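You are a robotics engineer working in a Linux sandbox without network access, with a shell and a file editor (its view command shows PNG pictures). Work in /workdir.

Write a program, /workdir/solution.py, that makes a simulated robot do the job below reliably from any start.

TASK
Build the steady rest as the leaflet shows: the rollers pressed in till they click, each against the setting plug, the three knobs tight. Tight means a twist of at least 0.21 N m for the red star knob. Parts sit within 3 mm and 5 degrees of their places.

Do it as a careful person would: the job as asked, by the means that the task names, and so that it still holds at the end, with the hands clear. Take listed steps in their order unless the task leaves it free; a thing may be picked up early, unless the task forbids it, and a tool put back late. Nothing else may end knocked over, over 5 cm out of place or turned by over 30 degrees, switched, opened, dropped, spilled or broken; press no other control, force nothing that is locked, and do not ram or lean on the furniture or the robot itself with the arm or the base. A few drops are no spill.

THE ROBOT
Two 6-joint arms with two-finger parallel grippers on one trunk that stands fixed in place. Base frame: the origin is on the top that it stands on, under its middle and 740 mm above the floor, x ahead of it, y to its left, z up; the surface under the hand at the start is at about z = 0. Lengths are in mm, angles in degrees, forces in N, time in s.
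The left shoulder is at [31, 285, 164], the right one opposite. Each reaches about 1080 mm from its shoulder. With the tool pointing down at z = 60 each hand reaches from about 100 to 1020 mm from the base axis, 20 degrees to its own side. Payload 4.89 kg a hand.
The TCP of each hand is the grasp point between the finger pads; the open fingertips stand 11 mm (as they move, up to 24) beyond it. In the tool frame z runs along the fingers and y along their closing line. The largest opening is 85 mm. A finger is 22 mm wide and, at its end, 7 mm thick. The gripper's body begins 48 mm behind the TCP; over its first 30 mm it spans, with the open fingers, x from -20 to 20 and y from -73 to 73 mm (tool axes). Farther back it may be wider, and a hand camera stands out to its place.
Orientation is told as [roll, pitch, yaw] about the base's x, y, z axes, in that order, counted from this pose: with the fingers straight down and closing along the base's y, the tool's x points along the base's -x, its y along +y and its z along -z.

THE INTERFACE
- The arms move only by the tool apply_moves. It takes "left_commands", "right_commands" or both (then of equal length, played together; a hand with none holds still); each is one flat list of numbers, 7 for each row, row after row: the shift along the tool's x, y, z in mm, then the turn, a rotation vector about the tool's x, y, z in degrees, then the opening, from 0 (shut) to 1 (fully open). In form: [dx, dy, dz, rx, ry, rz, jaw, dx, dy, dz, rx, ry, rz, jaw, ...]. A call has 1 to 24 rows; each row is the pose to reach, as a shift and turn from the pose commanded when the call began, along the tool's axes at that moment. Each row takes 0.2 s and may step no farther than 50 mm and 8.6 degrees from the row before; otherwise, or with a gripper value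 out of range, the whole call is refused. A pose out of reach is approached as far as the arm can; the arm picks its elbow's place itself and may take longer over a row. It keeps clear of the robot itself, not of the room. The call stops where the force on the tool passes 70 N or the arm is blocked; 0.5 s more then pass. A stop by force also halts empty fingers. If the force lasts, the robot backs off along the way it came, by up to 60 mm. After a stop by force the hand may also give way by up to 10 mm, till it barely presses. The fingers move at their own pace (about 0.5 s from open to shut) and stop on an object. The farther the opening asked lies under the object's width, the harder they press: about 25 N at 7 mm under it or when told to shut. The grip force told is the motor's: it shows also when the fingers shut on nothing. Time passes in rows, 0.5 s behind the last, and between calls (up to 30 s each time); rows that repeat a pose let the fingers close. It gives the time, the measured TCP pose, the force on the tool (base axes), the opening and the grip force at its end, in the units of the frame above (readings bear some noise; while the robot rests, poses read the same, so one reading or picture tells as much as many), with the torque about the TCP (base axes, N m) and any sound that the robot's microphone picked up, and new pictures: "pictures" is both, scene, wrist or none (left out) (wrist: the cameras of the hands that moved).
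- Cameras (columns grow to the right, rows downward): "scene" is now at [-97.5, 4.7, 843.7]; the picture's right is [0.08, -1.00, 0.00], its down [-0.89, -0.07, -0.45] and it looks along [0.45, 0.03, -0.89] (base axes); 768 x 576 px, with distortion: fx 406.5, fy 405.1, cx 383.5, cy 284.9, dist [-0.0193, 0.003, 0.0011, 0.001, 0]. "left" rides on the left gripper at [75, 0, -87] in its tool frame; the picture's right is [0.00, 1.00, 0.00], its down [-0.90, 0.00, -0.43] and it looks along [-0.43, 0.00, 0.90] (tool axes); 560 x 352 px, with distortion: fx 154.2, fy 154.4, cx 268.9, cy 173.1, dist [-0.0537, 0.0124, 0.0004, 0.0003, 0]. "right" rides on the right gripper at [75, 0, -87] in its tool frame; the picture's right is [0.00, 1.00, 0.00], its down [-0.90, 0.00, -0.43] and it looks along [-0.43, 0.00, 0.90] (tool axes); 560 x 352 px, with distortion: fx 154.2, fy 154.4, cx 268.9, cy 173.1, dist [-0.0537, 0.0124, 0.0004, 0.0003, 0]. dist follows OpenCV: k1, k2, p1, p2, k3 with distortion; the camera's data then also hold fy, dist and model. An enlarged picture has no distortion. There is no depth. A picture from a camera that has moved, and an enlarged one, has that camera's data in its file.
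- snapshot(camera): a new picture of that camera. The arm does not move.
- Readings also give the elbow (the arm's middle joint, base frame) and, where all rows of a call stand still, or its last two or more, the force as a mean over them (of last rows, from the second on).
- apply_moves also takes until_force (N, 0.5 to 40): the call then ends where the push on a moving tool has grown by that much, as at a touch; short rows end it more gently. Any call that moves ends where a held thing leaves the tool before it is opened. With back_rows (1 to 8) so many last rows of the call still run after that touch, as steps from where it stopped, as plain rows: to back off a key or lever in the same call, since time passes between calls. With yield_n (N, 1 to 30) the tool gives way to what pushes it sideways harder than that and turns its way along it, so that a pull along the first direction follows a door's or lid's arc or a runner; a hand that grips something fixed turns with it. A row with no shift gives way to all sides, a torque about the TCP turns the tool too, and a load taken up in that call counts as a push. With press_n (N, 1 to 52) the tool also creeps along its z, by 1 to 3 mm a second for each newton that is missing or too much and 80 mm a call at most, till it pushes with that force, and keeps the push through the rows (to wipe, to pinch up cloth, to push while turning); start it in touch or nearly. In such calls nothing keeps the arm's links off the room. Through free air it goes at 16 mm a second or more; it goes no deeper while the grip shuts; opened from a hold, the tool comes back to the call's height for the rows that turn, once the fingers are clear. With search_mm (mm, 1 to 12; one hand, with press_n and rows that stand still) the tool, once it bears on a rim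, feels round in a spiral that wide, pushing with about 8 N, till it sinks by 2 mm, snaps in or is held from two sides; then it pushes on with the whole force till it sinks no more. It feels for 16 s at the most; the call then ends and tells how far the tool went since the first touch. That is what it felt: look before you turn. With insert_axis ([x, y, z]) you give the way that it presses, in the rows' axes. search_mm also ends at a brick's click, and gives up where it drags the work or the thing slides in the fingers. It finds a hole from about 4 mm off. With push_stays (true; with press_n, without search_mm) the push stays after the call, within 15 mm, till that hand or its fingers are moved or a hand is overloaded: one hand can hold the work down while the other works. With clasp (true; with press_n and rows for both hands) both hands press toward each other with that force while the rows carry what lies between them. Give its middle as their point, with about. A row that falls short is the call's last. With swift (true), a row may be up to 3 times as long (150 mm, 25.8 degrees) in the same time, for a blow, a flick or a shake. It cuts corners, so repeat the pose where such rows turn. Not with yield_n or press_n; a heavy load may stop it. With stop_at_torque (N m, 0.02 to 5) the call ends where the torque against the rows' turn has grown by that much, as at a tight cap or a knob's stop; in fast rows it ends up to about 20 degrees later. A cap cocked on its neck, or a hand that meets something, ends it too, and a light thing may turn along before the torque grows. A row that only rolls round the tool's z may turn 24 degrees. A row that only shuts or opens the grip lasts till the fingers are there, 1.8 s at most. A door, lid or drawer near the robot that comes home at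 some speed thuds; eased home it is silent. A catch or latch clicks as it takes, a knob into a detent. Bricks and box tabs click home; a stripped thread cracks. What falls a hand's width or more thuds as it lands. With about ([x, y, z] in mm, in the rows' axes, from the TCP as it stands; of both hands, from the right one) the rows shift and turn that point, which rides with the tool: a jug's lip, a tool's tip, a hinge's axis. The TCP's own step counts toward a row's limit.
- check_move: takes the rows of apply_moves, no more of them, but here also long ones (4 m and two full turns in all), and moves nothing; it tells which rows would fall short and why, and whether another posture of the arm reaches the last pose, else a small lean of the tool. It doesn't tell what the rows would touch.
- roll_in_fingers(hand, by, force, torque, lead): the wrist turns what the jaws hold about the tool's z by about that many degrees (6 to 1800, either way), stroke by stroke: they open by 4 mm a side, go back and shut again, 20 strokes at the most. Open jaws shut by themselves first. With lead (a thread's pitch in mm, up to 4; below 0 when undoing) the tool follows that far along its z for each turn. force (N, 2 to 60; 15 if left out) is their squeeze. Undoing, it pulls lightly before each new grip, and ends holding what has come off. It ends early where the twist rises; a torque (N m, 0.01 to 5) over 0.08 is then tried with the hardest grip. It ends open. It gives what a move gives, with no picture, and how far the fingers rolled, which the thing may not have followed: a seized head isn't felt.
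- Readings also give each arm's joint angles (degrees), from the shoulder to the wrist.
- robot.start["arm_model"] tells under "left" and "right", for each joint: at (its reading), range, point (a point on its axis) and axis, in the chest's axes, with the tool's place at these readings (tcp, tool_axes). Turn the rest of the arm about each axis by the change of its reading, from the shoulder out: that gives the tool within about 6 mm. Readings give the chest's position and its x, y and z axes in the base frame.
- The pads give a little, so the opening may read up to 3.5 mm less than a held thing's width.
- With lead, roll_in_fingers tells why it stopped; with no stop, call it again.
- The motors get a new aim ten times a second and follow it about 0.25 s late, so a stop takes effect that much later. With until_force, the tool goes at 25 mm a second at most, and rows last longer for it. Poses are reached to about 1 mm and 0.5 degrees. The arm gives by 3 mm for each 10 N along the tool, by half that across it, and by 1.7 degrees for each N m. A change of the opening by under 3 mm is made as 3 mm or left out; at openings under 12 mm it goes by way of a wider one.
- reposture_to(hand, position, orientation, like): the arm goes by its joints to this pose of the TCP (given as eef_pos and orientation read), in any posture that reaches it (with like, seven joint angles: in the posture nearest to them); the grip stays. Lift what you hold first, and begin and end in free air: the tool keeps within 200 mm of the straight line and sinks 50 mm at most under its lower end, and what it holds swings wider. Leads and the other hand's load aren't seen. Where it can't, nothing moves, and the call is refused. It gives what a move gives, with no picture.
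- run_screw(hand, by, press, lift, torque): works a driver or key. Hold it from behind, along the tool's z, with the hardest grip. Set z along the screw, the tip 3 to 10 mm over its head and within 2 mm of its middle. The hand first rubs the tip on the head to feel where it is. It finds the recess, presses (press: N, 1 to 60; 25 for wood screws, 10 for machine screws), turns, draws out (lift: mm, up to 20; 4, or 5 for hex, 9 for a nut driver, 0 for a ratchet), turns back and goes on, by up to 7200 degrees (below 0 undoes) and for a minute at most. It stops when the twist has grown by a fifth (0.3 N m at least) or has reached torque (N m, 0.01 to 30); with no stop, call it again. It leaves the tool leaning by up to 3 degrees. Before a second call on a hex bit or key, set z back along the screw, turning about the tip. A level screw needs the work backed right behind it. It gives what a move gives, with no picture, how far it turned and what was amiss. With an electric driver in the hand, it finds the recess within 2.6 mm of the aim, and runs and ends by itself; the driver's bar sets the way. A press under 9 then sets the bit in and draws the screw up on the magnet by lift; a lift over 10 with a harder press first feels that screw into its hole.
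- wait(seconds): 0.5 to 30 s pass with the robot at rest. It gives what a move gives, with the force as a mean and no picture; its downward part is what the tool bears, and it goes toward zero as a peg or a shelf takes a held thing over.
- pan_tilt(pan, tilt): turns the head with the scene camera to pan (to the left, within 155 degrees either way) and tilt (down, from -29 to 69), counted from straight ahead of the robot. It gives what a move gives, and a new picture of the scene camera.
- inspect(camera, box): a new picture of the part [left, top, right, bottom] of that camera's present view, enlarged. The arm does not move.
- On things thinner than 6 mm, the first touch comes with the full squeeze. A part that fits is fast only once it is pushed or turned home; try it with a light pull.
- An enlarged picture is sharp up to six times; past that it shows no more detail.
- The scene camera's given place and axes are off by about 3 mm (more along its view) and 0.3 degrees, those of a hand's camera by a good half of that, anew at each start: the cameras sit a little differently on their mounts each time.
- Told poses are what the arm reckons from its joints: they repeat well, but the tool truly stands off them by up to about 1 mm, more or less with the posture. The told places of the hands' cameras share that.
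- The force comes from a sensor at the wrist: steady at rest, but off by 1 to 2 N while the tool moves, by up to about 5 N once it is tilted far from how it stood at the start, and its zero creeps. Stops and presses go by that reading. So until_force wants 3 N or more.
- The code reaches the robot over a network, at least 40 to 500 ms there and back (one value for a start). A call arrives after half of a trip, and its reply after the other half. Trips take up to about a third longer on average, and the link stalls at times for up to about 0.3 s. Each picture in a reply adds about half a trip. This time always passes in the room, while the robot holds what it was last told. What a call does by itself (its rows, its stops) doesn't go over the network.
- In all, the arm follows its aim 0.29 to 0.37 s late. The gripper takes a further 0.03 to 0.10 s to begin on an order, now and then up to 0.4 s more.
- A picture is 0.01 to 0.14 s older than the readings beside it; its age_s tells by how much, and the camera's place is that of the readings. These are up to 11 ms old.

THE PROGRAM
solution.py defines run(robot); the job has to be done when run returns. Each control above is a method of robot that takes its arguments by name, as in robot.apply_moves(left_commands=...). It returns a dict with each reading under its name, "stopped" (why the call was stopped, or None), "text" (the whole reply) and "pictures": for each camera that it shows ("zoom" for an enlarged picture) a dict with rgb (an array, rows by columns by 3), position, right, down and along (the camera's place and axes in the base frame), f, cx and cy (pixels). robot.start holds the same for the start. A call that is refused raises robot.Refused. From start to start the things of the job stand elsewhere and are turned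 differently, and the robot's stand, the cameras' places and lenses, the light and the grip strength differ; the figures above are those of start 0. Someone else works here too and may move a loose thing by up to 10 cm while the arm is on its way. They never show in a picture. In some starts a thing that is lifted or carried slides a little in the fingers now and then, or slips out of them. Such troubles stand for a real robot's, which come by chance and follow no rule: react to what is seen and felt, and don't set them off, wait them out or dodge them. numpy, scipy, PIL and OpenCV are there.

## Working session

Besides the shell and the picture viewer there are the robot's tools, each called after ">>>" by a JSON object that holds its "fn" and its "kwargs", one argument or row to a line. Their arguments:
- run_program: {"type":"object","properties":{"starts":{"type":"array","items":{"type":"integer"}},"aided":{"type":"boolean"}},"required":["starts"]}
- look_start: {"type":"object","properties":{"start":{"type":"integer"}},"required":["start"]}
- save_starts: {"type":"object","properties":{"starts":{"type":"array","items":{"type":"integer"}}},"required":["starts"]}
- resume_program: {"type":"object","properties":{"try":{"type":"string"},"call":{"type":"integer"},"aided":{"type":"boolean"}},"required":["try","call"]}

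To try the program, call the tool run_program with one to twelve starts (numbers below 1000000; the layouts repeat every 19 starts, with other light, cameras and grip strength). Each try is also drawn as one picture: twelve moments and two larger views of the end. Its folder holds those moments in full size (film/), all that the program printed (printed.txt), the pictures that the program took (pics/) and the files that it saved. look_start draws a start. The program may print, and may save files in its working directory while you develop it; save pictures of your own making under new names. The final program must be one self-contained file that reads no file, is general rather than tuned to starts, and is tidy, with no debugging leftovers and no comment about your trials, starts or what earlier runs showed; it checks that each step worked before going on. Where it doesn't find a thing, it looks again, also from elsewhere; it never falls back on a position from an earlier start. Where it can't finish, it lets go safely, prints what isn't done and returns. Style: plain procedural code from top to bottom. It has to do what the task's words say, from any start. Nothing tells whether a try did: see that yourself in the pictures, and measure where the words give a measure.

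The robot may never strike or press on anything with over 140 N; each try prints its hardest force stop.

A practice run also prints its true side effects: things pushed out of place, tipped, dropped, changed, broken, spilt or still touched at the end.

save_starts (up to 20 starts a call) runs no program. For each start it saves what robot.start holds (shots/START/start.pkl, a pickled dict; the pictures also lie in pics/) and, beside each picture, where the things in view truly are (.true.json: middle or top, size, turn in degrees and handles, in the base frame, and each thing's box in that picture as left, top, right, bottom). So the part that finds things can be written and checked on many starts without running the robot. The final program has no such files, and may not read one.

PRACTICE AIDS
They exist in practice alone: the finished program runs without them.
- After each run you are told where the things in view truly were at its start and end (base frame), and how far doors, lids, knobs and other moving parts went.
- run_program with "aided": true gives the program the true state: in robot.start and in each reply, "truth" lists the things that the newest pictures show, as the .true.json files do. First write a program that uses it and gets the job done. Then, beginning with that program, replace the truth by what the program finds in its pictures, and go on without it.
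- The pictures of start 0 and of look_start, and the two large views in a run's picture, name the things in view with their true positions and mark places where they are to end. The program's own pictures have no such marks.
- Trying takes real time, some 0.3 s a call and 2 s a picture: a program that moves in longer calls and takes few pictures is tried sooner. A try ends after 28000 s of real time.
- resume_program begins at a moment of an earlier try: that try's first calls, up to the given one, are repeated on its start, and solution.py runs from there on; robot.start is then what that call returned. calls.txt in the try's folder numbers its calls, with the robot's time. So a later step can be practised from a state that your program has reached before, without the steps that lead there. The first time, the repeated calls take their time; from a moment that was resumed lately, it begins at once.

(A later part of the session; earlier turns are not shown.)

```bash
cd /workdir/dev; grep -v "no route\|^[a-z]\|survey\|changes\|  seat \|STEP\|calib" ../runs/028_start6/log.txt | cut -c1-170 | sed -n 6,30p
```

```text
1099 DONE roller 2
1115   stray 110 roller[376.6, 164.7, 53.5]y133.6t9.0s0.83u0.00
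1128   stray 15 roller[375.6, 164.5, 54.2]y33.1t13.7s0.99u0.00
1128   grasp right [377.07, 164.41, 75.98, -60.0, 0.0]
1139   take roller [377.07, 164.41, 75.98, -60.0, 0.0] [0.03, 0.09, 0.32] 23.3 [0.3, 0.2, 0.2]
1149   set down [170.43, 174.42, 36.41, -53.27, 0.0] [170.4, 174.5, 34.5] [-0.5, 0.3, 1.0]
1158   ident roller[182.6, 167.5, 12.0]y-0.0t0.0s0.24u0.20 
1173   stray 40 roller[178.6, 165.9, 11.0]y-100.8t89.3s0.66u0.00
1186   stray 15 roller[178.7, 165.9, 11.0]y75.7t88.1s0.72u0.00
1226   grasp left [185.33, 165.17, 27.2, -9.68, 0.0]
1236   take roller [185.33, 165.17, 27.2, -9.68, 0.0] [0.57, -0.17, 0.4] 21.5 [0.7, 0.0, -1.4]
1244   set down [176.17, 72.68, 27.98, -20.6, 0.0] [176.7, 72.4, 27.6] [0.2, -0.1, -1.1]
1261   stray 40 roller[170.2, 74.5, 12.0]y95.9t91.2s0.72u0.00
1274   stray 15 roller[170.4, 74.6, 11.4]y-97.6t91.2s0.77u0.00
1274   grasp left [189.55, 67.5, 23.7, -20.29, 55.0]
1287   take roller [189.55, 67.5, 23.7, -20.29, 55.0] [0.15, 0.5, -0.2] 21.5 [2.6, -1.7, 1.5]
1296   set down [158.64, 79.27, 32.65, -20.6, -35.0] [158.4, 79.8, 33.7] [-0.9, 1.7, -2.9]
1306   ident roller[171.1, 74.9, 12.0]y0.0t0.0s0.81u0.71 
1306   grasp left [171.09, 74.92, 40.0, 0.0, 0.0]
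1314   take roller [171.09, 74.92, 40.0, 0.0, 0.0] [0.11, -0.52, 0.0] 21.5 [0.4, 0.0, -1.4]
1321   held roller [0.78, 0.24, -0.0] -0.0 0.18 | [0.57, 0.04, 2.85] 0.65 0.86
1321   arm arm[392.0, 134.6, 39.0]y-59.2t0.0s0.56u0.44 [0.65, 0.28, 0.0]
1327   insert roller [0.17, 0.07, 13.14] [0.37, 0.07, 1.14] [0.9, -0.2, -0.4]
1328   press 3.0 [0.1, 0.0, -0.1] [-1.0, 0.4, 7.1] 
1330   press 4.5 [0.0, -0.1, -0.2] [0.6, 0.6, 9.3] 
```

```bash
cd /workdir/dev && cp -r /workdir/dev /tmp/dev_029 && ./mk.sh && wc -l S.py && python lint.py S.py; cat mk.sh
```

```text
1640 S.py
unused top: []
long: [482, 539, 555, 800, 1083, 1088, 1276, 1364]
#!/bin/bash
cd /workdir/dev
cat a_head.py b0_shapes.py b_cam.py d_vision.py $(ls e_*.py 2>/dev/null) c_motion.py $(ls [f-k]_*.py 2>/dev/null) > S.py
cp S.py ../solution.py
[ -n "$1" ] && cat "$@" >> ../solution.py
true
```

```bash
cd /workdir/dev && sed -n 1,420p S.py
```

```text
"""Builds the steady rest: the setting plug, three slotted arms, three rollers, three knobs.

Lengths are in mm, angles in degrees. One hand works at a time; the other is swung back.
A hand's pose is [x, y, z, yaw, pitch]: pitch leans the hand about the fingers' closing line,
the camera's side going up when it is positive. A thing is a dict of its kind, its middle
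("at") and its axes, with z up as it sits in the finished rest.
"""
from itertools import product

import cv2
import numpy as np
from scipy.spatial.transform import Rotation

DOWN = np.diag([-1.0, 1.0, -1.0])
UP = np.array([0.0, 0.0, 1.0])
SIDE = {"left": 1, "right": -1}
OTHER = {"left": "right", "right": "left"}
WRIST_LENGTH = 240.0   # from the TCP back to the wrist's middle joint
FINGER_LENGTH = 23.0   # how far the fingertips stand beyond the TCP when they hold a part
LEAN = 55.0            # the pitch at which a part is taken that has to be stood up
WORK_RADIUS = 590.0    # things farther from the frame belong to other jobs
BENCH_DEPTH = 400.0    # the hands go no farther behind the frame, for the wall at the back of the bench
TIGHT = 0.3            # N m, with a margin over the 0.21 that a knob needs
ATTEMPTS = 7           # for each step
CLOCK = [0.0, 0]  # DBG
def rec(tag, pictures, **k): __import__("pickle").dump(dict(k, tag=tag, clock=CLOCK[0], pictures=[{a: b for a, b in p.items() if a != "rgb"} for p in pictures]), open("rec.pkl", "ab"))  # DBG
def TRUTH(world): return world["robot"].wait(seconds=0.5).get("truth") if "truth" in world["robot"].start else None  # DBG
def show(t): return f"{t['kind']}{np.round(t['at'], 1).tolist()}y{bearing(t['axes'][:, 0]):.1f}t{tilt(t):.1f}s{t.get('score', 0):.2f}u{t.get('support', 0):.2f}"  # DBG
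def log(*a): open("log.txt", "a").write(f"{CLOCK[0]:.0f} " + " ".join(str(np.round(x, 2).tolist()) if isinstance(x, (np.ndarray, float, np.floating)) or (isinstance(x, list) and x and isinstance(x[0], float)) else str(x) for x in a) + "\n")  # DBG


class Setback(Exception):
    """A step didn't work out; it is tried again after a fresh look round."""


def require(condition, trouble):
    if not condition:
        raise Setback(trouble)


def turn(axes, angles):
    return Rotation.from_euler(axes, angles, degrees=True).as_matrix()


def heading(angle):
    return turn("z", angle)[:, 0]


def bearing(vector):
    return np.degrees(np.arctan2(vector[1], vector[0]))


def wrap(angle, period=360):
    return (angle + period / 2) % period - period / 2


def apart(a, b):
    """The distance between two points as seen from above."""
    return np.hypot(a[0] - b[0], a[1] - b[1])


# ---------------------------------------------------------------- the things' shapes

STATIONS = (60, 180, 300)   # directions of the studs, from the frame's foot block
STUD_RADIUS = 80.0
RING_TOP = 32.0
SOCKET_FLOOR = 18.0
RACK_FLOOR = 4.0
HOLE = np.array([-35.8, 0.0, 7.0])   # the mouth of an arm's hole, in the arm's axes
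ROLLER_RADIUS = 26.0   # from the plug's axis to that of a roller which touches it
TOUCHING = 0.25        # the widest gap that a picture can't tell from a touch
SIZE = {"plug": (30, 30, 52), "arm": (88, 22, 14), "roller": (22, 22, 24), "knob": (30, 30, 24),
        "frame": (240, 230, 64), "rack": (40, 146, 15), "leaflet": (0, 420, 0)}
COLOUR = {"plug": "steel", "arm": "steel", "rack": "steel", "roller": "bronze", "knob": "red"}
PITCH = 1.25           # of the studs' thread
PARTS = ("plug", "arm", "roller", "knob")
GRIP_POINT = {"plug": (0, 0, 0), "arm": (-18, 0, 0), "roller": (0, 0, 6), "knob": (0, 0, 5)}
BULK = {"plug": (0, 0, 0), "arm": (0, 0, 0), "roller": (0, 0, 6), "knob": (0, 0, 4)}   # the middle of a part's body
OVERHANG = {"roller": (0, 11), "knob": (-3, 14)}   # level and radius of the face that hides a pin or hub from above
SCALE_SHOWS = 0.08
GRIP_DEPTH = {"plug": -4, "arm": 5, "roller": 1, "knob": 6}   # of the fingertips under an upright part's grip point


def ring(radius, z, count, x=0.0, y=0.0):
    """Edge points: each row holds a point and the edge's direction there."""
    angle = np.linspace(0, 2 * np.pi, count, endpoint=False)
    points = np.c_[x + radius * np.cos(angle), y + radius * np.sin(angle), np.full(count, z)]
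    along = np.roll(points, -1, 0) - np.roll(points, 1, 0)
    return np.c_[points, along / np.linalg.norm(along, axis=1)[:, None]]


def line(start, end, count):
    along = np.subtract(end, start)
    points = start + np.outer((np.arange(count) + 0.5) / count, along)
    return np.c_[points, np.tile(along / np.linalg.norm(along), (count, 1))]


def oblong(back, front, half, z, lengthwise, crosswise):
    return np.vstack([line((back, y, z), (front, y, z), lengthwise) for y in (-half, half)]
                     + [line((x, -half, z), (x, half, z), crosswise) for x in (back, front)])


def placed(edges, axes, at=0.0):
    return np.c_[edges[:, :3] @ axes.T + at, edges[:, 3:] @ axes.T]


def star(radius, z):
    return ring(radius * (1 + 0.12 * np.cos(np.arange(70) * np.pi / 7)), z, 70)


def near_side(edges, sight):
    """The part of a ring that faces the camera."""
    return edges[edges[:, 4] * sight[0] - edges[:, 3] * sight[1] > 0.15]


def outline(thing, eye):
    """The edges of an upright thing that show from a camera's place, in the thing's own axes."""
    kind, sight = thing["kind"], (eye - thing["at"]) @ thing["axes"]
    sight = sight / np.linalg.norm(sight)
    if kind == "plug":
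        edges = [ring(13.5, 26, 60), ring(15, 24.5, 60)]
    elif kind == "arm":
        edges = [oblong(-44, 44, 11, 7, 30, 10), oblong(4.2, 23.7, 4.46, 7, 10, 5), ring(4.3, 7, 24, x=HOLE[0])]
    elif kind == "roller":
        edges = [ring(10.2, 12, 48), ring(11, 11.2, 32), ring(5, 12.3, 32), near_side(ring(11, 0.8, 32), sight)]
    elif kind == "knob":
        edges = [star(13.85, 12), star(15.17, 10.4), near_side(star(15.17, -2.6), sight)]
    elif kind == "rack":
        edges = [placed(oblong(-73, 73, 19.5, 7.5, 40, 10), turn("z", 90))]
        edges += [ring(4.4, 7.5, 12, y=y) for y in (-49, 0, 49)]
    elif kind == "leaflet":
        edges = [line((0, -210, 0), (0, 210, 0), 80)] + [line((0, y, 0), (50, y, 100), 20) for y in (-210, 210)]
    else:
        station = [ring(2.95, 21.1, 16, x=STUD_RADIUS)]
        station += [line((62, y, 6.7), (100, y, 6.7), 15) for y in (-17.8, -12.4, 12.4, 17.8)]
        edges = [ring(59.9, 0, 90), ring(102.4, 0, 150)[15:136], ring(43.2, 0, 60), ring(16.3, 0, 30)]
        edges += [placed(np.vstack(station), turn("z", angle)) for angle in STATIONS]
    return np.vstack(edges)


def prism(contour, low, high, sharp=False):
    """The edge points of a prism along z. Each row also holds the normals of the two faces that
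    meet there, and whether the edge is sharp: a smooth one shows only where it bounds the view."""
    out, ones = np.cross(contour[:, 3:], UP), np.ones((len(contour), 1))
    rows = [np.c_[placed(contour, np.eye(3), z * UP), out, ones * side * UP, ones]
            for z, side in ((low, -1), (high, 1))]
    before, between = np.roll(out, 1, 0), (contour[:, :3] + np.roll(contour[:, :3], 1, 0)) / 2
    if sharp:
        between = out * (out * contour[:, :3]).sum(1)[:, None]
        between = between + np.roll(between, 1, 0)
    for z in np.linspace(low, high, int((high - low) / 5) + 3)[1:-1]:
        rows.append(np.c_[between + z * UP, ones * UP, out, before, ones * sharp][(out * before).sum(1) < 0.999])
    return np.vstack(rows)


def on_face(edges):
    """Edges drawn on a part's top or bottom face, in the rows of prism."""
    normals = np.sign(edges[:, 2:3]) * UP
    return np.c_[edges, normals, normals, np.ones(len(edges))]


def solid(kind):
    """All the edges of a part, for any view of it."""
    if kind == "plug":
        return prism(ring(15, 0, 24), -25, 25)
    if kind == "roller":
        return np.vstack([prism(ring(11, 0, 20), 0.4, 11.6), prism(ring(4, 0, 8), -11.6, -2), on_face(ring(5, 12, 10))])
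    if kind == "knob":
        return np.vstack([prism(star(15.17, 0)[::2], -2.6, 11.2), prism(ring(8, 0, 14), -11.7, -3.1),
                          on_face(ring(3.6, -12, 8))])
    half = np.vstack([line((-44, -11, 0), (44, -11, 0), 15), line((44, -11, 0), (44, 11, 0), 4)])
    holes = [edges for z in (-7, 7) for edges in (oblong(4.2, 23.7, 4.46, z, 4, 2), ring(4.3, z, 8, x=HOLE[0]))]
    return np.vstack([prism(np.vstack([half, -half]), -7, 7, sharp=True), on_face(np.vstack(holes))])


def resting(kind, at, yaw=0.0):
    """A thing that stands upright on the bench."""
    return {"kind": kind, "at": np.array([at[0], at[1], SIZE[kind][2] / 2]), "axes": turn("z", yaw)}


def spun(part):
    """The part in all the ways, in steps, that it may be turned about its axis."""
    yaws = {"arm": range(0, 360, 4), "knob": range(-36, 36, 6)}.get(part["kind"], [0])
    return [dict(part, axes=part["axes"] @ turn("z", yaw)) for yaw in yaws]


def tilt(thing):
    slope = np.degrees(np.arccos(np.clip(thing["axes"][2, 2], -1, 1)))
    return min(slope, 180 - slope) if thing["kind"] == "plug" else slope


def extent(part, direction):
    """How wide a part is in a direction."""
    local, size = np.abs(direction @ part["axes"]), SIZE[part["kind"]]
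    return local @ size if part["kind"] == "arm" else np.hypot(*local[:2]) * size[0] + local[2] * size[2]


def lies_low(part):
    """Whether a part rests on the bench or in the rack, and not on something higher."""
    return part["at"][2] < extent(part, UP) / 2 + 7


def point_of(thing, local):
    return thing["at"] + thing["axes"] @ local


def shifted(thing, change, axes):
    rotation = Rotation.from_rotvec(axes @ change[3:6], degrees=True).as_matrix()
    return dict(thing, at=thing["at"] + axes @ change[:3], axes=rotation @ thing["axes"])


# ---------------------------------------------------------------- cameras

def view_axes(picture):
    return np.array([picture["right"], picture["down"], picture["along"]], float)


def project(picture, points):
    local = (np.atleast_2d(points) - picture["position"]) @ view_axes(picture).T
    depth = np.maximum(local[:, 2], 1.0)
    x, y = local[:, 0] / depth, local[:, 1] / depth
    if picture.get("dist") is not None:
        k1, k2, p1, p2, k3 = picture["dist"]
        r2 = np.minimum(x * x + y * y, 6.0)
        radial = 1 + r2 * (k1 + r2 * (k2 + r2 * k3))
        x, y = (x * radial + 2 * p1 * x * y + p2 * (r2 + 2 * x * x),
                y * radial + p1 * (r2 + 2 * y * y) + 2 * p2 * x * y)
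    return np.c_[picture["cx"] + picture["f"] * x, picture["cy"] + picture.get("fy", picture["f"]) * y]


def enlarge(robot, camera, view, points):
    """An enlarged picture that holds these points, as far as the camera's view does."""
    height, width = view["rgb"].shape[:2]
    pixels = project(view, points)
    low, high = pixels.min(0), pixels.max(0)
    scale = np.clip(max((high - low) / [width, height]), 1 / 6, 0.9)
    half = scale * np.array([width, height]) / 2
    middle = np.clip((low + high) / 2, half, [width, height] - half)
    box = [int(value) for value in (*(middle - half), *(middle + half))]
    CLOCK[1] += 1  # DBG
    return dict(robot.inspect(camera=camera, box=box)["pictures"]["zoom"], id=CLOCK[1] - 1)  # DBG
    return robot.inspect(camera=camera, box=box)["pictures"]["zoom"]


def square(centre, half, z):
    return np.array([[centre[0] + a * half, centre[1] + b * half, z] for a in (-1, 1) for b in (-1, 1)])


def remount(picture, hand, mount):
    """The picture with its camera shifted and turned on the hand by the mount's errors."""
    axes = view_axes(picture)
    tool = axes.T @ hand["eye_axes"]
    axes = axes @ Rotation.from_rotvec(tool @ mount[3:], degrees=True).as_matrix().T
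    return dict(picture, position=picture["position"] + tool @ mount[:3],
                right=axes[0], down=axes[1], along=axes[2])


def hand_picture(hand, centre, radius):
    """An enlarged picture of a ball of that radius, from the hand's camera."""
    axes = hand["eye_axes"] @ hand["axes"].T
    view = dict(hand["lens"], position=hand["at"] + hand["axes"] @ hand["eye"],
                right=axes[0], down=axes[1], along=axes[2])
    corners = centre + radius * np.vstack([axes[:2], -axes[:2]])
    return remount(enlarge(hand["robot"], hand["name"], view, corners), hand, hand["mount"])


# ---------------------------------------------------------------- finding things in pictures

def smoothed(picture, blur):
    return cv2.GaussianBlur(picture["rgb"].astype(np.float32), (0, 0), blur)


def top_view(pictures, corner, shape, cell):
    """A level patch, as one camera's pictures show it: rows run along x, columns along y."""
    points = corner + cell * np.c_[np.indices(shape).reshape(2, -1).T, np.zeros(shape[0] * shape[1])]
    view = np.zeros((*shape, 3), np.float32)
    for picture in pictures:
        pixels = project(picture, points).reshape(*shape, 2).astype(np.float32)
        footprint = cell * picture["f"] / np.linalg.norm(points.mean(0) - picture["position"])
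        image = smoothed(picture, max(0.5, 0.4 * footprint))
        inside = ((pixels > 0) & (pixels < np.array(image.shape[1::-1]) - 1)).all(2)
        view[inside] = cv2.remap(image, pixels[..., 0], pixels[..., 1], cv2.INTER_LINEAR)[inside]
    return view


def edge_field(view, faint=0.12):
    """Each edge's direction as a doubled angle, its length near 1 for any clear edge."""
    gx, gy = np.gradient(np.sqrt(view + 10), axis=(0, 1))
    field = np.dstack([(gx * gx - gy * gy).sum(2), 2 * (gx * gy).sum(2)])
    field /= (gx * gx + gy * gy).sum(2)[..., None] + faint
    return cv2.GaussianBlur(field.astype(np.float32), (0, 0), 0.8)


def match(pictures, guesses, reach, cell, count=1):
    """Slides the guesses over a view from above, up to reach in x and y. The best places, best first."""
    eye = pictures[0]["position"]
    shown = [placed(outline(guess, eye), guess["axes"], guess["at"]) for guess in guesses]
    centre = np.array([*guesses[0]["at"][:2], np.median(shown[0][:, 2])])
    flat = []
    for edges in shown:
        ends = np.array([edges[:, :3], edges[:, :3] + 0.1 * edges[:, 3:]]) - eye
        flat.append((eye - centre + ends * (centre[2] - eye[2]) / ends[..., 2:])[..., :2] / cell)
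    margin = int(max(np.abs(ends).max() for ends in flat)) + 2
    half = (np.ones(2) * reach / cell).astype(int)
    corner = centre - cell * np.array([*(half + margin), 0])
    field = edge_field(top_view(pictures, corner, 2 * (half + margin) + 1, cell))
    best, which = np.full(2 * half + 1, -1.0), np.zeros(2 * half + 1, int)
    for index, (points, ahead) in enumerate(flat):
        angle = 2 * np.arctan2(*(ahead - points).T[::-1])
        kernel = np.zeros((2 * margin + 1, 2 * margin + 1, 2), np.float32)
        np.add.at(kernel, tuple(np.round(points + margin).astype(int).T), -np.c_[np.cos(angle), np.sin(angle)])
        score = cv2.matchTemplate(field, kernel / len(points), cv2.TM_CCORR)
        which[score > best] = index
        best = np.maximum(best, score)
    found = []
    for _ in range(count):
        peak = np.unravel_index(best.argmax(), best.shape)
        guess = guesses[which[peak]]
        scale = (np.median(shown[which[peak]][:, 2]) - eye[2]) / (centre[2] - eye[2])
        found.append(dict(guess, at=guess["at"] + scale * cell * np.array([*(peak - half), 0]), score=best[peak]))
        cv2.circle(best, (int(peak[1]), int(peak[0])), int(30 / cell), -1, -1)
    return found


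def nearest_edges(image, pixels, along, span):
    """How far across each point the likeliest edge lies, and how clear it is, from 0 to 1."""
    across = np.c_[-along[:, 1], along[:, 0]]
    steps = np.arange(-span - 1, span + 1.01, 0.5)
    profile = 0
    for offset in (-2, 0, 2):
        grid = ((pixels + offset * along)[:, None] + steps[:, None] * across[:, None]).astype(np.float32)
        profile += cv2.remap(image, grid[..., 0], grid[..., 1], cv2.INTER_LINEAR) / 3
    slope = np.linalg.norm(profile[:, 2:] - profile[:, :-2], axis=2)
    before, middle, after, steps = slope[:, :-2], slope[:, 1:-1], slope[:, 2:], steps[2:-2]
    appeal = ((middle >= before) & (middle > after)) * np.sqrt(middle) * np.exp(-(steps / span) ** 2 * 1.4)
    pick = np.arange(len(pixels)), appeal.argmax(1)
    bend = np.minimum(before[pick] - 2 * middle[pick] + after[pick], -1e-6)
    offset = steps[pick[1]] + np.clip(0.25 * (before[pick] - after[pick]) / bend, -0.5, 0.5)
    inside = ((pixels > span + 3) & (pixels < np.array(image.shape[1::-1]) - span - 4)).all(1)
    return np.c_[across, offset, inside * (appeal[pick] > 0) * middle[pick] ** 2 / (middle[pick] ** 2 + 20)]


def fit_edges(pictures, model, spread, spans):
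    """Fits the values for which model(values), a camera and its edges for each picture, lies on the
    pictures' edges. The values start at 0, give or take spread. Also tells what share of the edges is there."""
    images = [smoothed(picture, 0.7) for picture in pictures]
    values = np.zeros(len(spread))
    free = np.diag(spread)[np.array(spread) > 0]
    for span in spans:
        weights = np.linalg.lstsq(free.T, values, rcond=None)[0]
        pixels, found = [], []
        for image, (camera, edges) in zip(images, model(values)):
            pixels.append(project(camera, edges[:, :3]))
            along = project(camera, edges[:, :3] + 0.1 * edges[:, 3:]) - pixels[-1]
            found.append(nearest_edges(image, pixels[-1], along / np.linalg.norm(along, axis=1)[:, None], span))
        across, offset, clear = np.split(np.vstack(found), [2, 3], axis=1)
        offset, clear = offset.ravel(), clear.ravel()
        nudged = [np.vstack([project(camera, edges[:, :3]) for camera, edges in model(values + 0.01 * way)])
                  for way in free]
        slopes = ((np.array(nudged) - np.vstack(pixels)) * across).sum(2).T / 0.01
        step = np.zeros(len(free))
        for share in (0.6, 0.6, 0.25, 0.25, 0.25, 0.25, 0.25):
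            scale = max(0.4, share * span)
            trust = clear / (1 + ((offset - slopes @ step) / scale) ** 2) ** 2 / (2 * scale) ** 2
            step = np.linalg.solve(slopes.T @ (slopes * trust[:, None]) + np.eye(len(free)),
                                   slopes.T @ (trust * offset) - weights)
        values = values + step @ free
    return values, np.mean(clear * (np.abs(offset - slopes @ step) < 1))


def steadied(pictures, values):
    """The pictures with their cameras shifted across the view, by two values each."""
    return [dict(picture, position=picture["position"] + shift @ view_axes(picture)[:2])
            for picture, shift in zip(pictures, values.reshape(-1, 2))]


def refine(pictures, thing, spread, axes=np.eye(3), spans=(10, 6, 4, 3, 2, 2)):
    """The thing as it fits the pictures best; spread tells how far it may shift along and turn about the axes.
    Views from different places are allowed to disagree by the noise in the arm's readings."""
    outlines = [outline(thing, picture["position"]) for picture in pictures]
    noise = 0.4 if any(apart(picture["position"], pictures[0]["position"]) > 5 for picture in pictures) else 0.0

    def model(values):
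        moved = shifted(thing, values, axes)
        return [(picture, placed(edges, moved["axes"], moved["at"]))
                for picture, edges in zip(steadied(pictures, values[6:]), outlines)]

    values, support = fit_edges(pictures, model, spread + [noise] * 2 * len(pictures), spans)
    return dict(shifted(thing, values, axes), support=support)


def colour_masks(view):
    """Where a view has the colour of the bench's mat, and the colours of the parts."""
    red, green, blue = np.moveaxis(np.log(view + 8), -1, 0)
    return {"mat": (2 * green - red - blue > 0.14) & (green > red) & (green > blue - 0.05),
            "red": (red - green > 0.55) & (red - blue > 0.55),
            "bronze": (green - blue > 0.33) & (red - green > -0.03) & (red - green < 0.5),
            "steel": (np.ptp([red, green, blue], axis=0) < 0.2) & (2 * green - red - blue < 0.14) & (green > 4.1)}


def colour_share(pictures, name, at, inner, outer):
    """How much of a level ring round a point has that colour."""
    cell = outer / 20
    view = top_view(pictures, at - [outer, outer, 0], (41, 41), cell)
    radius = cell * np.hypot(*(np.indices((41, 41)) - 20))
    return colour_masks(view)[name][(radius >= inner) & (radius <= outer)].mean()


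def patches(pictures, centre, reach, pick):
    """The areas and places of the patches that pick marks in a view from above."""
    half = (np.ones(2) * reach).astype(int)
    corner = np.array([*(centre[:2] - half), 20.0])
    mask = pick(top_view(pictures, corner, 2 * half + 1, 1.0)).astype(np.uint8)
    _, _, stats, middles = cv2.connectedComponentsWithStats(cv2.morphologyEx(mask, cv2.MORPH_CLOSE, np.ones((5, 5))))
    return list(zip(stats[1:, 4], corner[:2] + middles[1:, ::-1]))


def spot(pictures, kind, centre, reach):
    """Rough places of the parts of a kind that lie on the mat."""
    if kind == "arm":
```

```bash
cd /workdir/dev && sed -n 420,830p S.py
```

```text
    if kind == "arm":
        found = match(pictures, spun(resting(kind, centre)), reach, 1.2, 5)
        return [part for part in found if part["score"] > 0.52]
    if kind == "plug":
        found = [part for part in match(pictures, spun(resting(kind, centre)), reach, 1.2, 20)
                 if part["score"] > 0.5 and colour_share(pictures, "steel", part["at"] + 26 * UP, 0, 11) > 0.7]
    else:
        spots = patches(pictures, centre, reach, lambda view: colour_masks(view)[COLOUR[kind]])
        found = [resting(kind, place) for area, place in spots if 0.2 < area / SIZE[kind][0] ** 2 < 2.5]
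    return [part for part in found if colour_share(pictures, "mat", part["at"] + 10 * UP, 20, 36) > 0.2]


def sample(image, pixels):
    return cv2.remap(image, pixels.astype(np.float32), None, cv2.INTER_LINEAR)


def unexplained(picture, known):
    """A mask of the picture that leaves out the known things."""
    free = np.ones(picture["rgb"].shape[:2], np.float32)
    for thing in known:
        edges = solid(thing["kind"]) if thing["kind"] in PARTS else outline(thing, picture["position"])
        points = placed(edges[:, :6], thing["axes"], thing["at"])[:, :3]
        if ((points - picture["position"]) @ picture["along"]).min() > 20:
            cv2.fillConvexPoly(free, cv2.convexHull(project(picture, points).astype(np.int32)), 0)
    return cv2.erode(free, np.ones((5, 5)))


def changed_spots(before, now, known, centre, reach):
    """Places where the same views now show something new that isn't a known thing, the largest first."""
    marked = []
    for old, new in zip(before, now):
        change = np.log(smoothed(new, 1.0) + 8) - np.log(smoothed(old, 1.0) + 8)
        change = np.abs(change - np.median(change, axis=(0, 1))).max(2) > 0.15
        change = change * ~colour_masks(smoothed(new, 1.0))["mat"] * unexplained(new, known)
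        marked.append(dict(new, rgb=np.dstack([change] * 3)))
    spots = patches(marked, centre, reach, lambda view: view[..., 0] > 0.5)
    return [place for area, place in sorted(spots, key=lambda patch: -patch[0]) if area > 70]


def likeness(picture, mask, field, kind, at, axes, margin):
    """For many poses of a part at once: how well an enlarged picture's edges, and its colour inside
    and outside the part's bounds, agree with them."""
    edges = solid(kind).astype(np.float32)
    points, normals = edges[:, :3], edges[:, 6:9] + edges[:, 9:12]
    spin = (view_axes(picture) @ axes).transpose(0, 2, 1).astype(np.float32)
    place = ((at - picture["position"]) @ view_axes(picture).T).astype(np.float32)[:, None]
    sight = -(spin @ place.transpose(0, 2, 1))[..., 0]
    first, second = sight @ edges[:, 6:9].T > 0, sight @ edges[:, 9:12].T > 0
    shown = (first != second) | (first & (edges[:, 12] > 0))
    if kind in OVERHANG:
        level, radius = OVERHANG[kind]
        rise = (level - points[:, 2]) / np.maximum(sight[:, 2:], 1e-3)
        shown &= (rise <= 0) | (np.hypot(*(points[:, i] + rise * sight[:, i:i + 1] for i in (0, 1))) > radius)
    outward = np.float32(margin) * normals / np.linalg.norm(normals, axis=1)[:, None]
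    local = [(points + shift) @ spin + place for shift in (0, edges[:, 3:6], -outward, outward)]
    pixels, ahead, inside, outside = (spots[..., :2] * (np.float32(picture["f"]) / spots[..., 2:])
                                      + np.float32([picture["cx"], picture["cy"]]) for spots in local)
    u, v = np.moveaxis(ahead - pixels, -1, 0)
    length, found = np.hypot(u, v) + 1e-6, sample(field, pixels)
    sharpness = (found[..., 0] * (u * u - v * v) - found[..., 1] * 2 * u * v) / length
    bounds = length * shown * (first != second) * ((points[:, 2] > 0) | (kind != "roller"))
    contrast = sample(mask, inside) - 0.5 * sample(mask, outside)
    return 0.65 * (sharpness * shown).sum(1) / (length * shown).sum(1) + 0.35 * (contrast * bounds).sum(1) / bounds.sum(1)


def scale_marks(pictures, arm):
    """How clearly the pictures show the scale on the arm's top face."""
    grid = np.mgrid[-24:0:0.3, -8.5:-5.4, 7:8][..., 0].T
    ripples = [0.0]
    for picture in pictures:
        if (picture["position"] - arm["at"]) @ arm["axes"][:, 2] > 30:
            pixels = project(picture, grid.reshape(-1, 3) @ arm["axes"].T + arm["at"]).reshape(*grid.shape[:2], 2)
            shade = np.log(sample(picture["rgb"].astype(np.float32), pixels).mean((0, 2)) + 8)
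            ripples.append(np.abs(np.fft.rfft(np.diff(shade))[9:12]).max() / len(shade) * 5)
    return max(ripples)


def hub_hole(pictures, knob):
    """How clearly the pictures show the dark hole in the knob's hub."""
    circles = placed(np.vstack([ring(1.8, -11, 16), ring(6, -12, 16)]), knob["axes"], knob["at"])[:, :3]
    shades = [sample(smoothed(picture, 1.0)[..., 0], project(picture, circles).reshape(2, -1, 2)).mean(1)
              for picture in pictures]
    return np.diff(np.log(np.mean(shades, axis=0) + 8))[0]


def right_way_up(pictures, part):
    """A part's edges look much the same when it is turned over: its marks tell which way it lies."""
    kind = part["kind"]
    over = dict(part, at=point_of(part, 2 * np.array(BULK[kind])), axes=part["axes"] @ turn("x", 180))
    down, up = sorted([part, over], key=lambda way: way["axes"][2, 2])
    if kind == "arm":
        return up if scale_marks(pictures, up) > scale_marks(pictures, down) + SCALE_SHOWS * up["axes"][2, 2] else down
    if kind == "knob" and tilt(up) < 35:
        return down if hub_hole(pictures, down) > 0.5 else up
    return up if kind == "plug" else part


def ground(fixed, points):
    """The height under each point that a loose part can't be below: the bench, the frame or the leaflet."""
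    x, y = np.moveaxis((points - fixed["frame"]["at"]) @ fixed["frame"]["axes"][:, :2], -1, 0)
    radius = np.hypot(x, y)
    level = np.where((np.abs(x - 10) < 116) & (np.abs(y) < 111), 10.0, 0.0)
    level[(np.abs(radius - 81) < 18) | (np.abs(radius - 30) < 10)] = RING_TOP
    if "leaflet" in fixed:
        x, y = np.moveaxis((points - fixed["leaflet"]["at"]) @ fixed["leaflet"]["axes"][:, :2], -1, 0)
        level[(x > 8) & (np.abs(y) < 205)] = 200.0
    return level


def locate(pictures, kind, centre, reach, fixed, known):
    """The pose, any way up and at any height, in which a part near the centre best explains the pictures.
    Many poses are drawn where the colour fits; the better ones are jolted, less and less, and the best is kept."""
    random, total, corners = np.random.default_rng(0), 1500, solid(kind)[::2, :3]
    fields = []
    for picture in pictures:
        image, free = smoothed(picture, 1.0), unexplained(picture, known)
        fields.append((colour_masks(image)[COLOUR[kind]] * free, edge_field(image, 0.04) * free[..., None]))
    scale = pictures[0]["f"] / np.linalg.norm(centre - pictures[0]["position"])
    at = np.c_[centre[:2] + random.uniform(-reach, reach, (90000, 2)), random.uniform(6, 85, 90000)]
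    filled = np.prod([sample(cv2.GaussianBlur(mask, (0, 0), 4 * scale), project(picture, at).reshape(300, 300, 2)) + 0.02
                      for picture, (mask, _) in zip(pictures, fields)], axis=0, dtype=float).ravel() ** 1.5
    filled *= at[:, 2] > ground(fixed, at) + 5
    at = random.choice(at, 6 * total, p=filled / filled.sum())
    angles = random.uniform(0, 360, at.shape)
    if kind in ("arm", "plug"):
        angles[:, :2] = random.choice([0, 90], (len(at), 2), p=[0.75, 0.25]) + random.normal(0, 12, (len(at), 2))
    axes = turn("xyz", angles)

    def rate(views, margin):
        points = at[:, None] + corners @ axes.transpose(0, 2, 1)
        sunk = np.maximum(0, (ground(fixed, points) - points[..., 2]).max(1) - margin)
        return np.mean([likeness(*view, kind, at, axes, margin) for view in views], axis=0) - sunk / 40

    for count, step in zip(np.geomspace(total / 3, 4, 22).astype(int), np.geomspace(6, 0.4, 22)):
        blur = 0.4 * step * scale
        views = [(picture, cv2.GaussianBlur(mask, (0, 0), blur), cv2.GaussianBlur(field, (0, 0), blur) * (1 + blur) ** 0.6)
                 for picture, (mask, field) in zip(pictures, fields)]
        best = np.repeat(np.argsort(-rate(views, 1.2 + 0.6 * step))[:count], total // count)
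        jolted = (np.diff(best, prepend=-1) == 0)[:, None]
        jolt = jolted * random.normal(0, step, (len(best), 6)) * random.uniform(0, 1.5, (len(best), 1))
        flips = turn("xy", 180 * jolted * (random.random((len(best), 2)) < 0.06))
        middle = at[best] + axes[best] @ BULK[kind] + jolt[:, :3]
        axes = axes[best] @ Rotation.from_rotvec(jolt[:, 3:] * 2 / np.array(SIZE[kind])[[1, 0, 0]]).as_matrix() @ flips
        at = middle - axes @ BULK[kind]
        score = rate(views, 1.2 + 0.6 * step)
        pick = score.reshape(count, -1).argmax(1) + np.arange(0, len(best), total // count)
        at, axes = at[pick], axes[pick]
    best = score[pick].argmax()
    return right_way_up(pictures, {"kind": kind, "at": at[best], "axes": axes[best], "score": score[pick][best]})


# ---------------------------------------------------------------- moving the hands

def tool_axes(pose):
    return turn("z", pose[3]) @ DOWN @ turn("y", pose[4])


def wrist_zero(hand, pose):
    """The yaw at which the hand's last joint is in the middle of its range."""
    reach = (pose[:3] - WRIST_LENGTH * tool_axes(pose)[:, 2])[:2] - hand["base"]
    offset = np.arcsin(min(1.0, hand["offset"] / np.hypot(*reach)))
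    side = SIDE[hand["name"]]
    return wrap(bearing(reach) + 20 * side) - 20 * side + side * np.degrees(offset)


def wrist_turn(hand, pose):
    """How far a pose turns the hand's last joint from the middle of its range."""
    return wrap(pose[3] - wrist_zero(hand, pose))


def unwound(hand, pose):
    """The same pose, its yaw counted as the wrist has to turn."""
    return np.array([*pose[:3], wrist_zero(hand, pose) + wrist_turn(hand, pose), pose[4]])


def note(hand, reply):
    """Keeps the hand's readings from a reply."""
    name = hand["name"]
    hand["at"] = np.array(reply[name + "_eef_pos"], float)
    hand["axes"] = turn("xyz", reply[name + "_orientation"]) @ DOWN
    hand["force"] = np.array(reply[name + "_force"], float)
    hand["width"] = reply[name + "_gripper_width"]
    hand["heard"] += str(reply.get("heard", ""))
    hand["stopped"] = reply["stopped"]
    if reply.get("heard") or (reply["stopped"] and "as much as was asked" not in reply["stopped"]): log("  !", reply.get("heard"), reply["stopped"], hand["at"])  # DBG
    CLOCK[0] = reply["clock"]  # DBG


def adopt_reading(hand):
    """Takes the measured pose as the commanded one."""
    axes = hand["axes"]
    pitch = np.degrees(np.arctan2(axes[2, 0], -axes[2, 2]))
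    hand["pose"] = unwound(hand, np.array([*hand["at"], bearing(axes[:, 1]) - 90, pitch]))
    hand["aim_axes"] = axes


def new_hand(robot, name):
    model = robot.start["arm_model"][name]
    points = np.array(model["point"]) + robot.start["chest position"]
    picture = robot.start["pictures"][name]
    hand = {"robot": robot, "name": name, "base": points[0, :2], "heard": "", "opening": 85.0,
            "offset": abs((points[5] - points[0]) @ model["axis"][1]),
            "mount": np.zeros(6), "frame": None, "held": None, "lens": picture}
    note(hand, robot.start)
    adopt_reading(hand)
    hand["eye"] = hand["axes"].T @ (picture["position"] - hand["at"])
    hand["eye_axes"] = view_axes(picture) @ hand["axes"]
    return hand


def rows_for(hand, poses):
    """The poses as rows for the robot; the turns are counted on past half a circle."""
    rows, before = [], np.zeros(3)
    for pose in poses:
        shift = hand["aim_axes"].T @ (pose[:3] - hand["pose"][:3])
        rotation = Rotation.from_matrix(hand["aim_axes"].T @ tool_axes(pose)).as_rotvec(degrees=True)
        if np.linalg.norm(rotation - before) > 180:
            rotation *= 1 - 360 / np.linalg.norm(rotation)
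        rows += [*shift, *rotation, min(1.0, hand["opening"] / 85)]
        before = rotation
    return {hand["name"] + "_commands": [float(value) for value in rows]}


def steps_along(start, waypoints, step, turn_step):
    poses = []
    for goal in waypoints:
        change = np.array(goal, float) - start
        count = int(np.ceil(max(np.linalg.norm(change[:3]) / step, np.hypot(*change[3:]) / turn_step, 1)))
        poses += [start + change * (i + 1) / count for i in range(count)]
        start = poses[-1]
    return poses


def move(hand, *waypoints, step=45.0, turn_step=8.0, settle=0, **options):
    """Moves through the waypoints; False if the move was stopped or fell short."""
    poses = steps_along(hand["pose"], waypoints, step, turn_step)
    poses += poses[-1:] * settle
    while poses:
        count = 1
        while count < min(24, len(poses)) and np.abs(poses[count] - hand["pose"])[3:].sum() < 170:
            count += 1
        batch, poses = poses[:count], poses[count:]
        reply = hand["robot"].apply_moves(**rows_for(hand, batch), **options)
        note(hand, reply)
        if reply["stopped"] or "out of reach" in reply["text"]:
            if not reply["stopped"]: log("  ! reach", reply["text"][-300:])  # DBG
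            adopt_reading(hand)
            return False
        hand["pose"], hand["aim_axes"] = batch[-1].copy(), tool_axes(batch[-1])
        miss = hand["at"] - hand["pose"][:3]
        if not poses and np.linalg.norm(hand["force"]) < 5:
            hand["pose"][:3] += miss * (1.0 if np.linalg.norm(miss) > 2.5 else 0.25)
    return True


def raised(pose, by):
    return np.array(pose, float) + [0, 0, by, 0, 0]


def at_height(pose, z):
    return raised(pose, z - pose[2])


def slid(pose, shift):
    return np.array(pose, float) + [shift[0], shift[1], 0, 0, 0]


def set_opening(hand, opening):
    hand["opening"] = opening
    move(hand, hand["pose"], settle=2)


def lower(hand, z, force, step=5.0):
    """Goes straight down to that height, or till the hand bears on something; True if it got there."""
    return move(hand, at_height(hand["pose"], z), step=step, until_force=force)


def centre_over(hand, pose):
    """Takes up the last tenths of a millimetre between the hand and the pose, as seen from above."""
    for _ in range(3):
        if apart(pose, hand["at"]) > 0.2:
            move(hand, slid(hand["pose"], pose[:3] - hand["at"]), settle=1)


def high_pose(hand, direction):
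    """A pose high over the bench, at that direction from the hand's base."""
    pose = np.array([*(hand["base"] + 430 * heading(direction)[:2]), 400, 0, 0])
    return pose + [0, 0, 0, wrist_zero(hand, pose), 0]


def swing(hand, direction):
    """Swings the hand round its base, high over the bench, to point that way."""
    start = bearing(hand["pose"][:2] - hand["base"])
    angles = np.linspace(start, direction, int(abs(direction - start) / 25) + 2)
    return move(hand, at_height(hand["pose"], 400), *[high_pose(hand, angle) for angle in angles])


# ---------------------------------------------------------------- keeping clear of things

def blocks(thing):
    """Upright blocks that enclose a thing: rows of x, y, yaw, half length, half width, rounding, top."""
    kind, yaw = thing["kind"], bearing(thing["axes"][:, 0])
    if kind == "frame":
        rows = [(10, 0, 0, 120, 115, 0, 11), (0, 0, 0, 0, 0, 103, RING_TOP), (115, 0, 0, 22, 82, 0, 50),
                (BENCH_DEPTH + 500, 0, 0, 500, 2000, 0, 2000)]
        for angle in STATIONS:
            rows += [(*(turn("z", angle) @ [81, y, 0])[:2], angle, 20, 3, 0, 39) for y in (-15, 15)]
            rows += [(*(STUD_RADIUS * heading(angle))[:2], 0, 0, 0, 4, 54)]
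    elif kind == "rack":
        rows = [(0, 0, 0, 19.5, 73, 0, 15), (0, 0, 0, 11, 94, 0, 8)]
    elif kind == "leaflet":
        rows = [(100 + z / 5, 0, 0, 100 - z / 5, 212, 0, z + 30) for z in range(0, 250, 30)]
    else:
        half = np.abs(turn("z", -yaw) @ thing["axes"]) @ SIZE[kind] / 2
        rounding = min(half[:2]) if kind != "arm" and abs(thing["axes"][2, 2]) > 0.9 else 0
        rows = [(0, 0, 0, half[0] - rounding, half[1] - rounding, rounding, thing["at"][2] + half[2])]
    return [(*(thing["at"] + turn("z", yaw) @ [x, y, 0])[:2], yaw + angle, *size) for x, y, angle, *size in rows]


def obstacles(world, but=None):
    things = [*world["fixed"].values(), *world["loose"], *world["built"].values()]
    bases = [(*hand["base"], 0, 0, 0, 76, 190) for hand in world["hands"].values()]
    return np.array(bases + [row for thing in things if thing is not but for row in blocks(thing)])


def gap(rows, balls):
    """The least distance between the blocks and the balls (rows of x, y, z, radius)."""
    dx, dy = balls[:, :1] - rows[:, 0], balls[:, 1:2] - rows[:, 1]
    cos, sin = np.cos(np.radians(rows[:, 2])), np.sin(np.radians(rows[:, 2]))
    along, across = np.abs(dx * cos + dy * sin) - rows[:, 3], np.abs(dy * cos - dx * sin) - rows[:, 4]
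    beside = np.hypot(np.maximum(along, 0), np.maximum(across, 0)) + np.minimum(np.maximum(along, across), 0)
    beside, above = beside - rows[:, 5], balls[:, 2:3] - rows[:, 6]
    distance = np.hypot(np.maximum(beside, 0), np.maximum(above, 0)) + np.minimum(np.maximum(beside, above), 0)
    return (distance - balls[:, 3:]).min()


def hand_balls(hand, pose, opening):
    """Balls that fill the fingers, the gripper, its camera, the wrist and what the hand holds."""
    balls = [(x, side * (opening / 2 + radius), FINGER_LENGTH - back, radius)
             for back, radius in ((3.5, 3.5), (12, 4.5), (22, 6), (35, 9), (52, 15))
             for x in (radius - 11, 0, 11 - radius) for side in (-1, 1)]
    balls += [(0, y, -68, 24) for y in (-48, 0, 48)] + [(0, 0, z, 46) for z in (-115, -160, -200)]
    balls += [(72, y, -100, 28) for y in (-20, 20)]
    if hand["held"]:
        size = np.array(SIZE[hand["held"]["kind"]])
        balls += [(*point_of(hand["held"], share * (size - size.min()) / 2), 0.7 * size[1])
                  for share in np.linspace(-1, 1, 5)]
    balls, axes = np.array(balls), tool_axes(pose)
    balls[:, :3] = pose[:3] + balls[:, :3] @ axes.T
    side = SIDE[hand["name"]]
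    sideways = heading(wrist_zero(hand, pose) - 90 * side)
    link = side * np.cross(axes[:, 2], sideways)
    wrist = pose[:3] - WRIST_LENGTH * axes[:, 2]
    knuckle = wrist + 100 * link / np.linalg.norm(link)
    return np.vstack([balls, [[*point, 62] for point in (wrist, knuckle, knuckle - hand["offset"] * sideways)]])


def clearance(rows, hand, pose, opening):
    """How far the hand stays from the blocks; its wrist has to stay well above the bench, too."""
    balls = hand_balls(hand, pose, opening)
    return min(gap(rows, balls), balls[-3:, 2].min() - 110)


def arc(hand, start, goal, pull):
    """Poses from start to goal round the hand's base, drawn in toward it by pull at their middle."""
    ends = np.array([[apart(pose, hand["base"]), bearing(pose[:2] - hand["base"]), *pose[2:]]
                     for pose in (start, goal)])
    poses = []
    for share in np.linspace(0, 1, min(12, int(apart(start, goal) / 90 + abs(goal[3] - start[3]) / 80) + 2)):
        radius, angle, *rest = ends[0] + share * (ends[1] - ends[0])
        radius -= pull * np.sin(np.pi * share)
        poses.append(np.array([*(hand["base"] + radius * heading(angle)[:2]), *rest]))
    return poses


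def route(world, hand, goal, spare=False):
    """Waypoints up, over and down to the goal that touch nothing and that the arm can reach, or None.
    With spare, it also has to reach all round the goal and above it."""
    rows, start, goal = obstacles(world), hand["pose"], unwound(hand, goal)
    opening, checks = max(hand["width"], hand["opening"]), 0
    around = [slid(goal, 10 * heading(way)) for way in range(0, 360, 90)] + [raised(goal, by) for by in (15, 30, 45, 65)]
    margin = min(6, clearance(rows[:2], hand, start, opening), clearance(rows[:2], hand, goal, opening))
    for height in (50, 65, 80, 100, 120, 150, 220, 320):
        for pull in (0, 70, -70, 140):
            path = arc(hand, at_height(start, max(start[2], height)), at_height(goal, max(goal[2], height)), pull)
            if any(clearance(rows, hand, pose, opening) < margin - 0.1 for pose in steps_along(path[0], path, 15, 12)):
                continue
            verdict = hand["robot"].check_move(**rows_for(hand, path + [goal] + spare * around))["text"]
            if "fall short" not in verdict:
                return path + [goal]
            log("  no route", start, goal, len(path), verdict[:160])  # DBG
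            checks += 1
            if checks == 5 or "no clear posture" in verdict:
                return None
    return None


def travel(world, hand, goal):
    """Goes to the goal; False if there is no way to it."""
    path = route(world, hand, goal)
    if path is None:
        return False
    path = [pose for before, pose in zip([hand["pose"]] + path, path) if np.abs(pose - before).max() > 0.05]
    arrived = not path or move(hand, *path, step=32.0 if hand["held"] else 45.0, settle=1)
    require_grip(hand)
    require(arrived, "the hand was stopped on its way")
    return True


# ---------------------------------------------------------------- looking round
```

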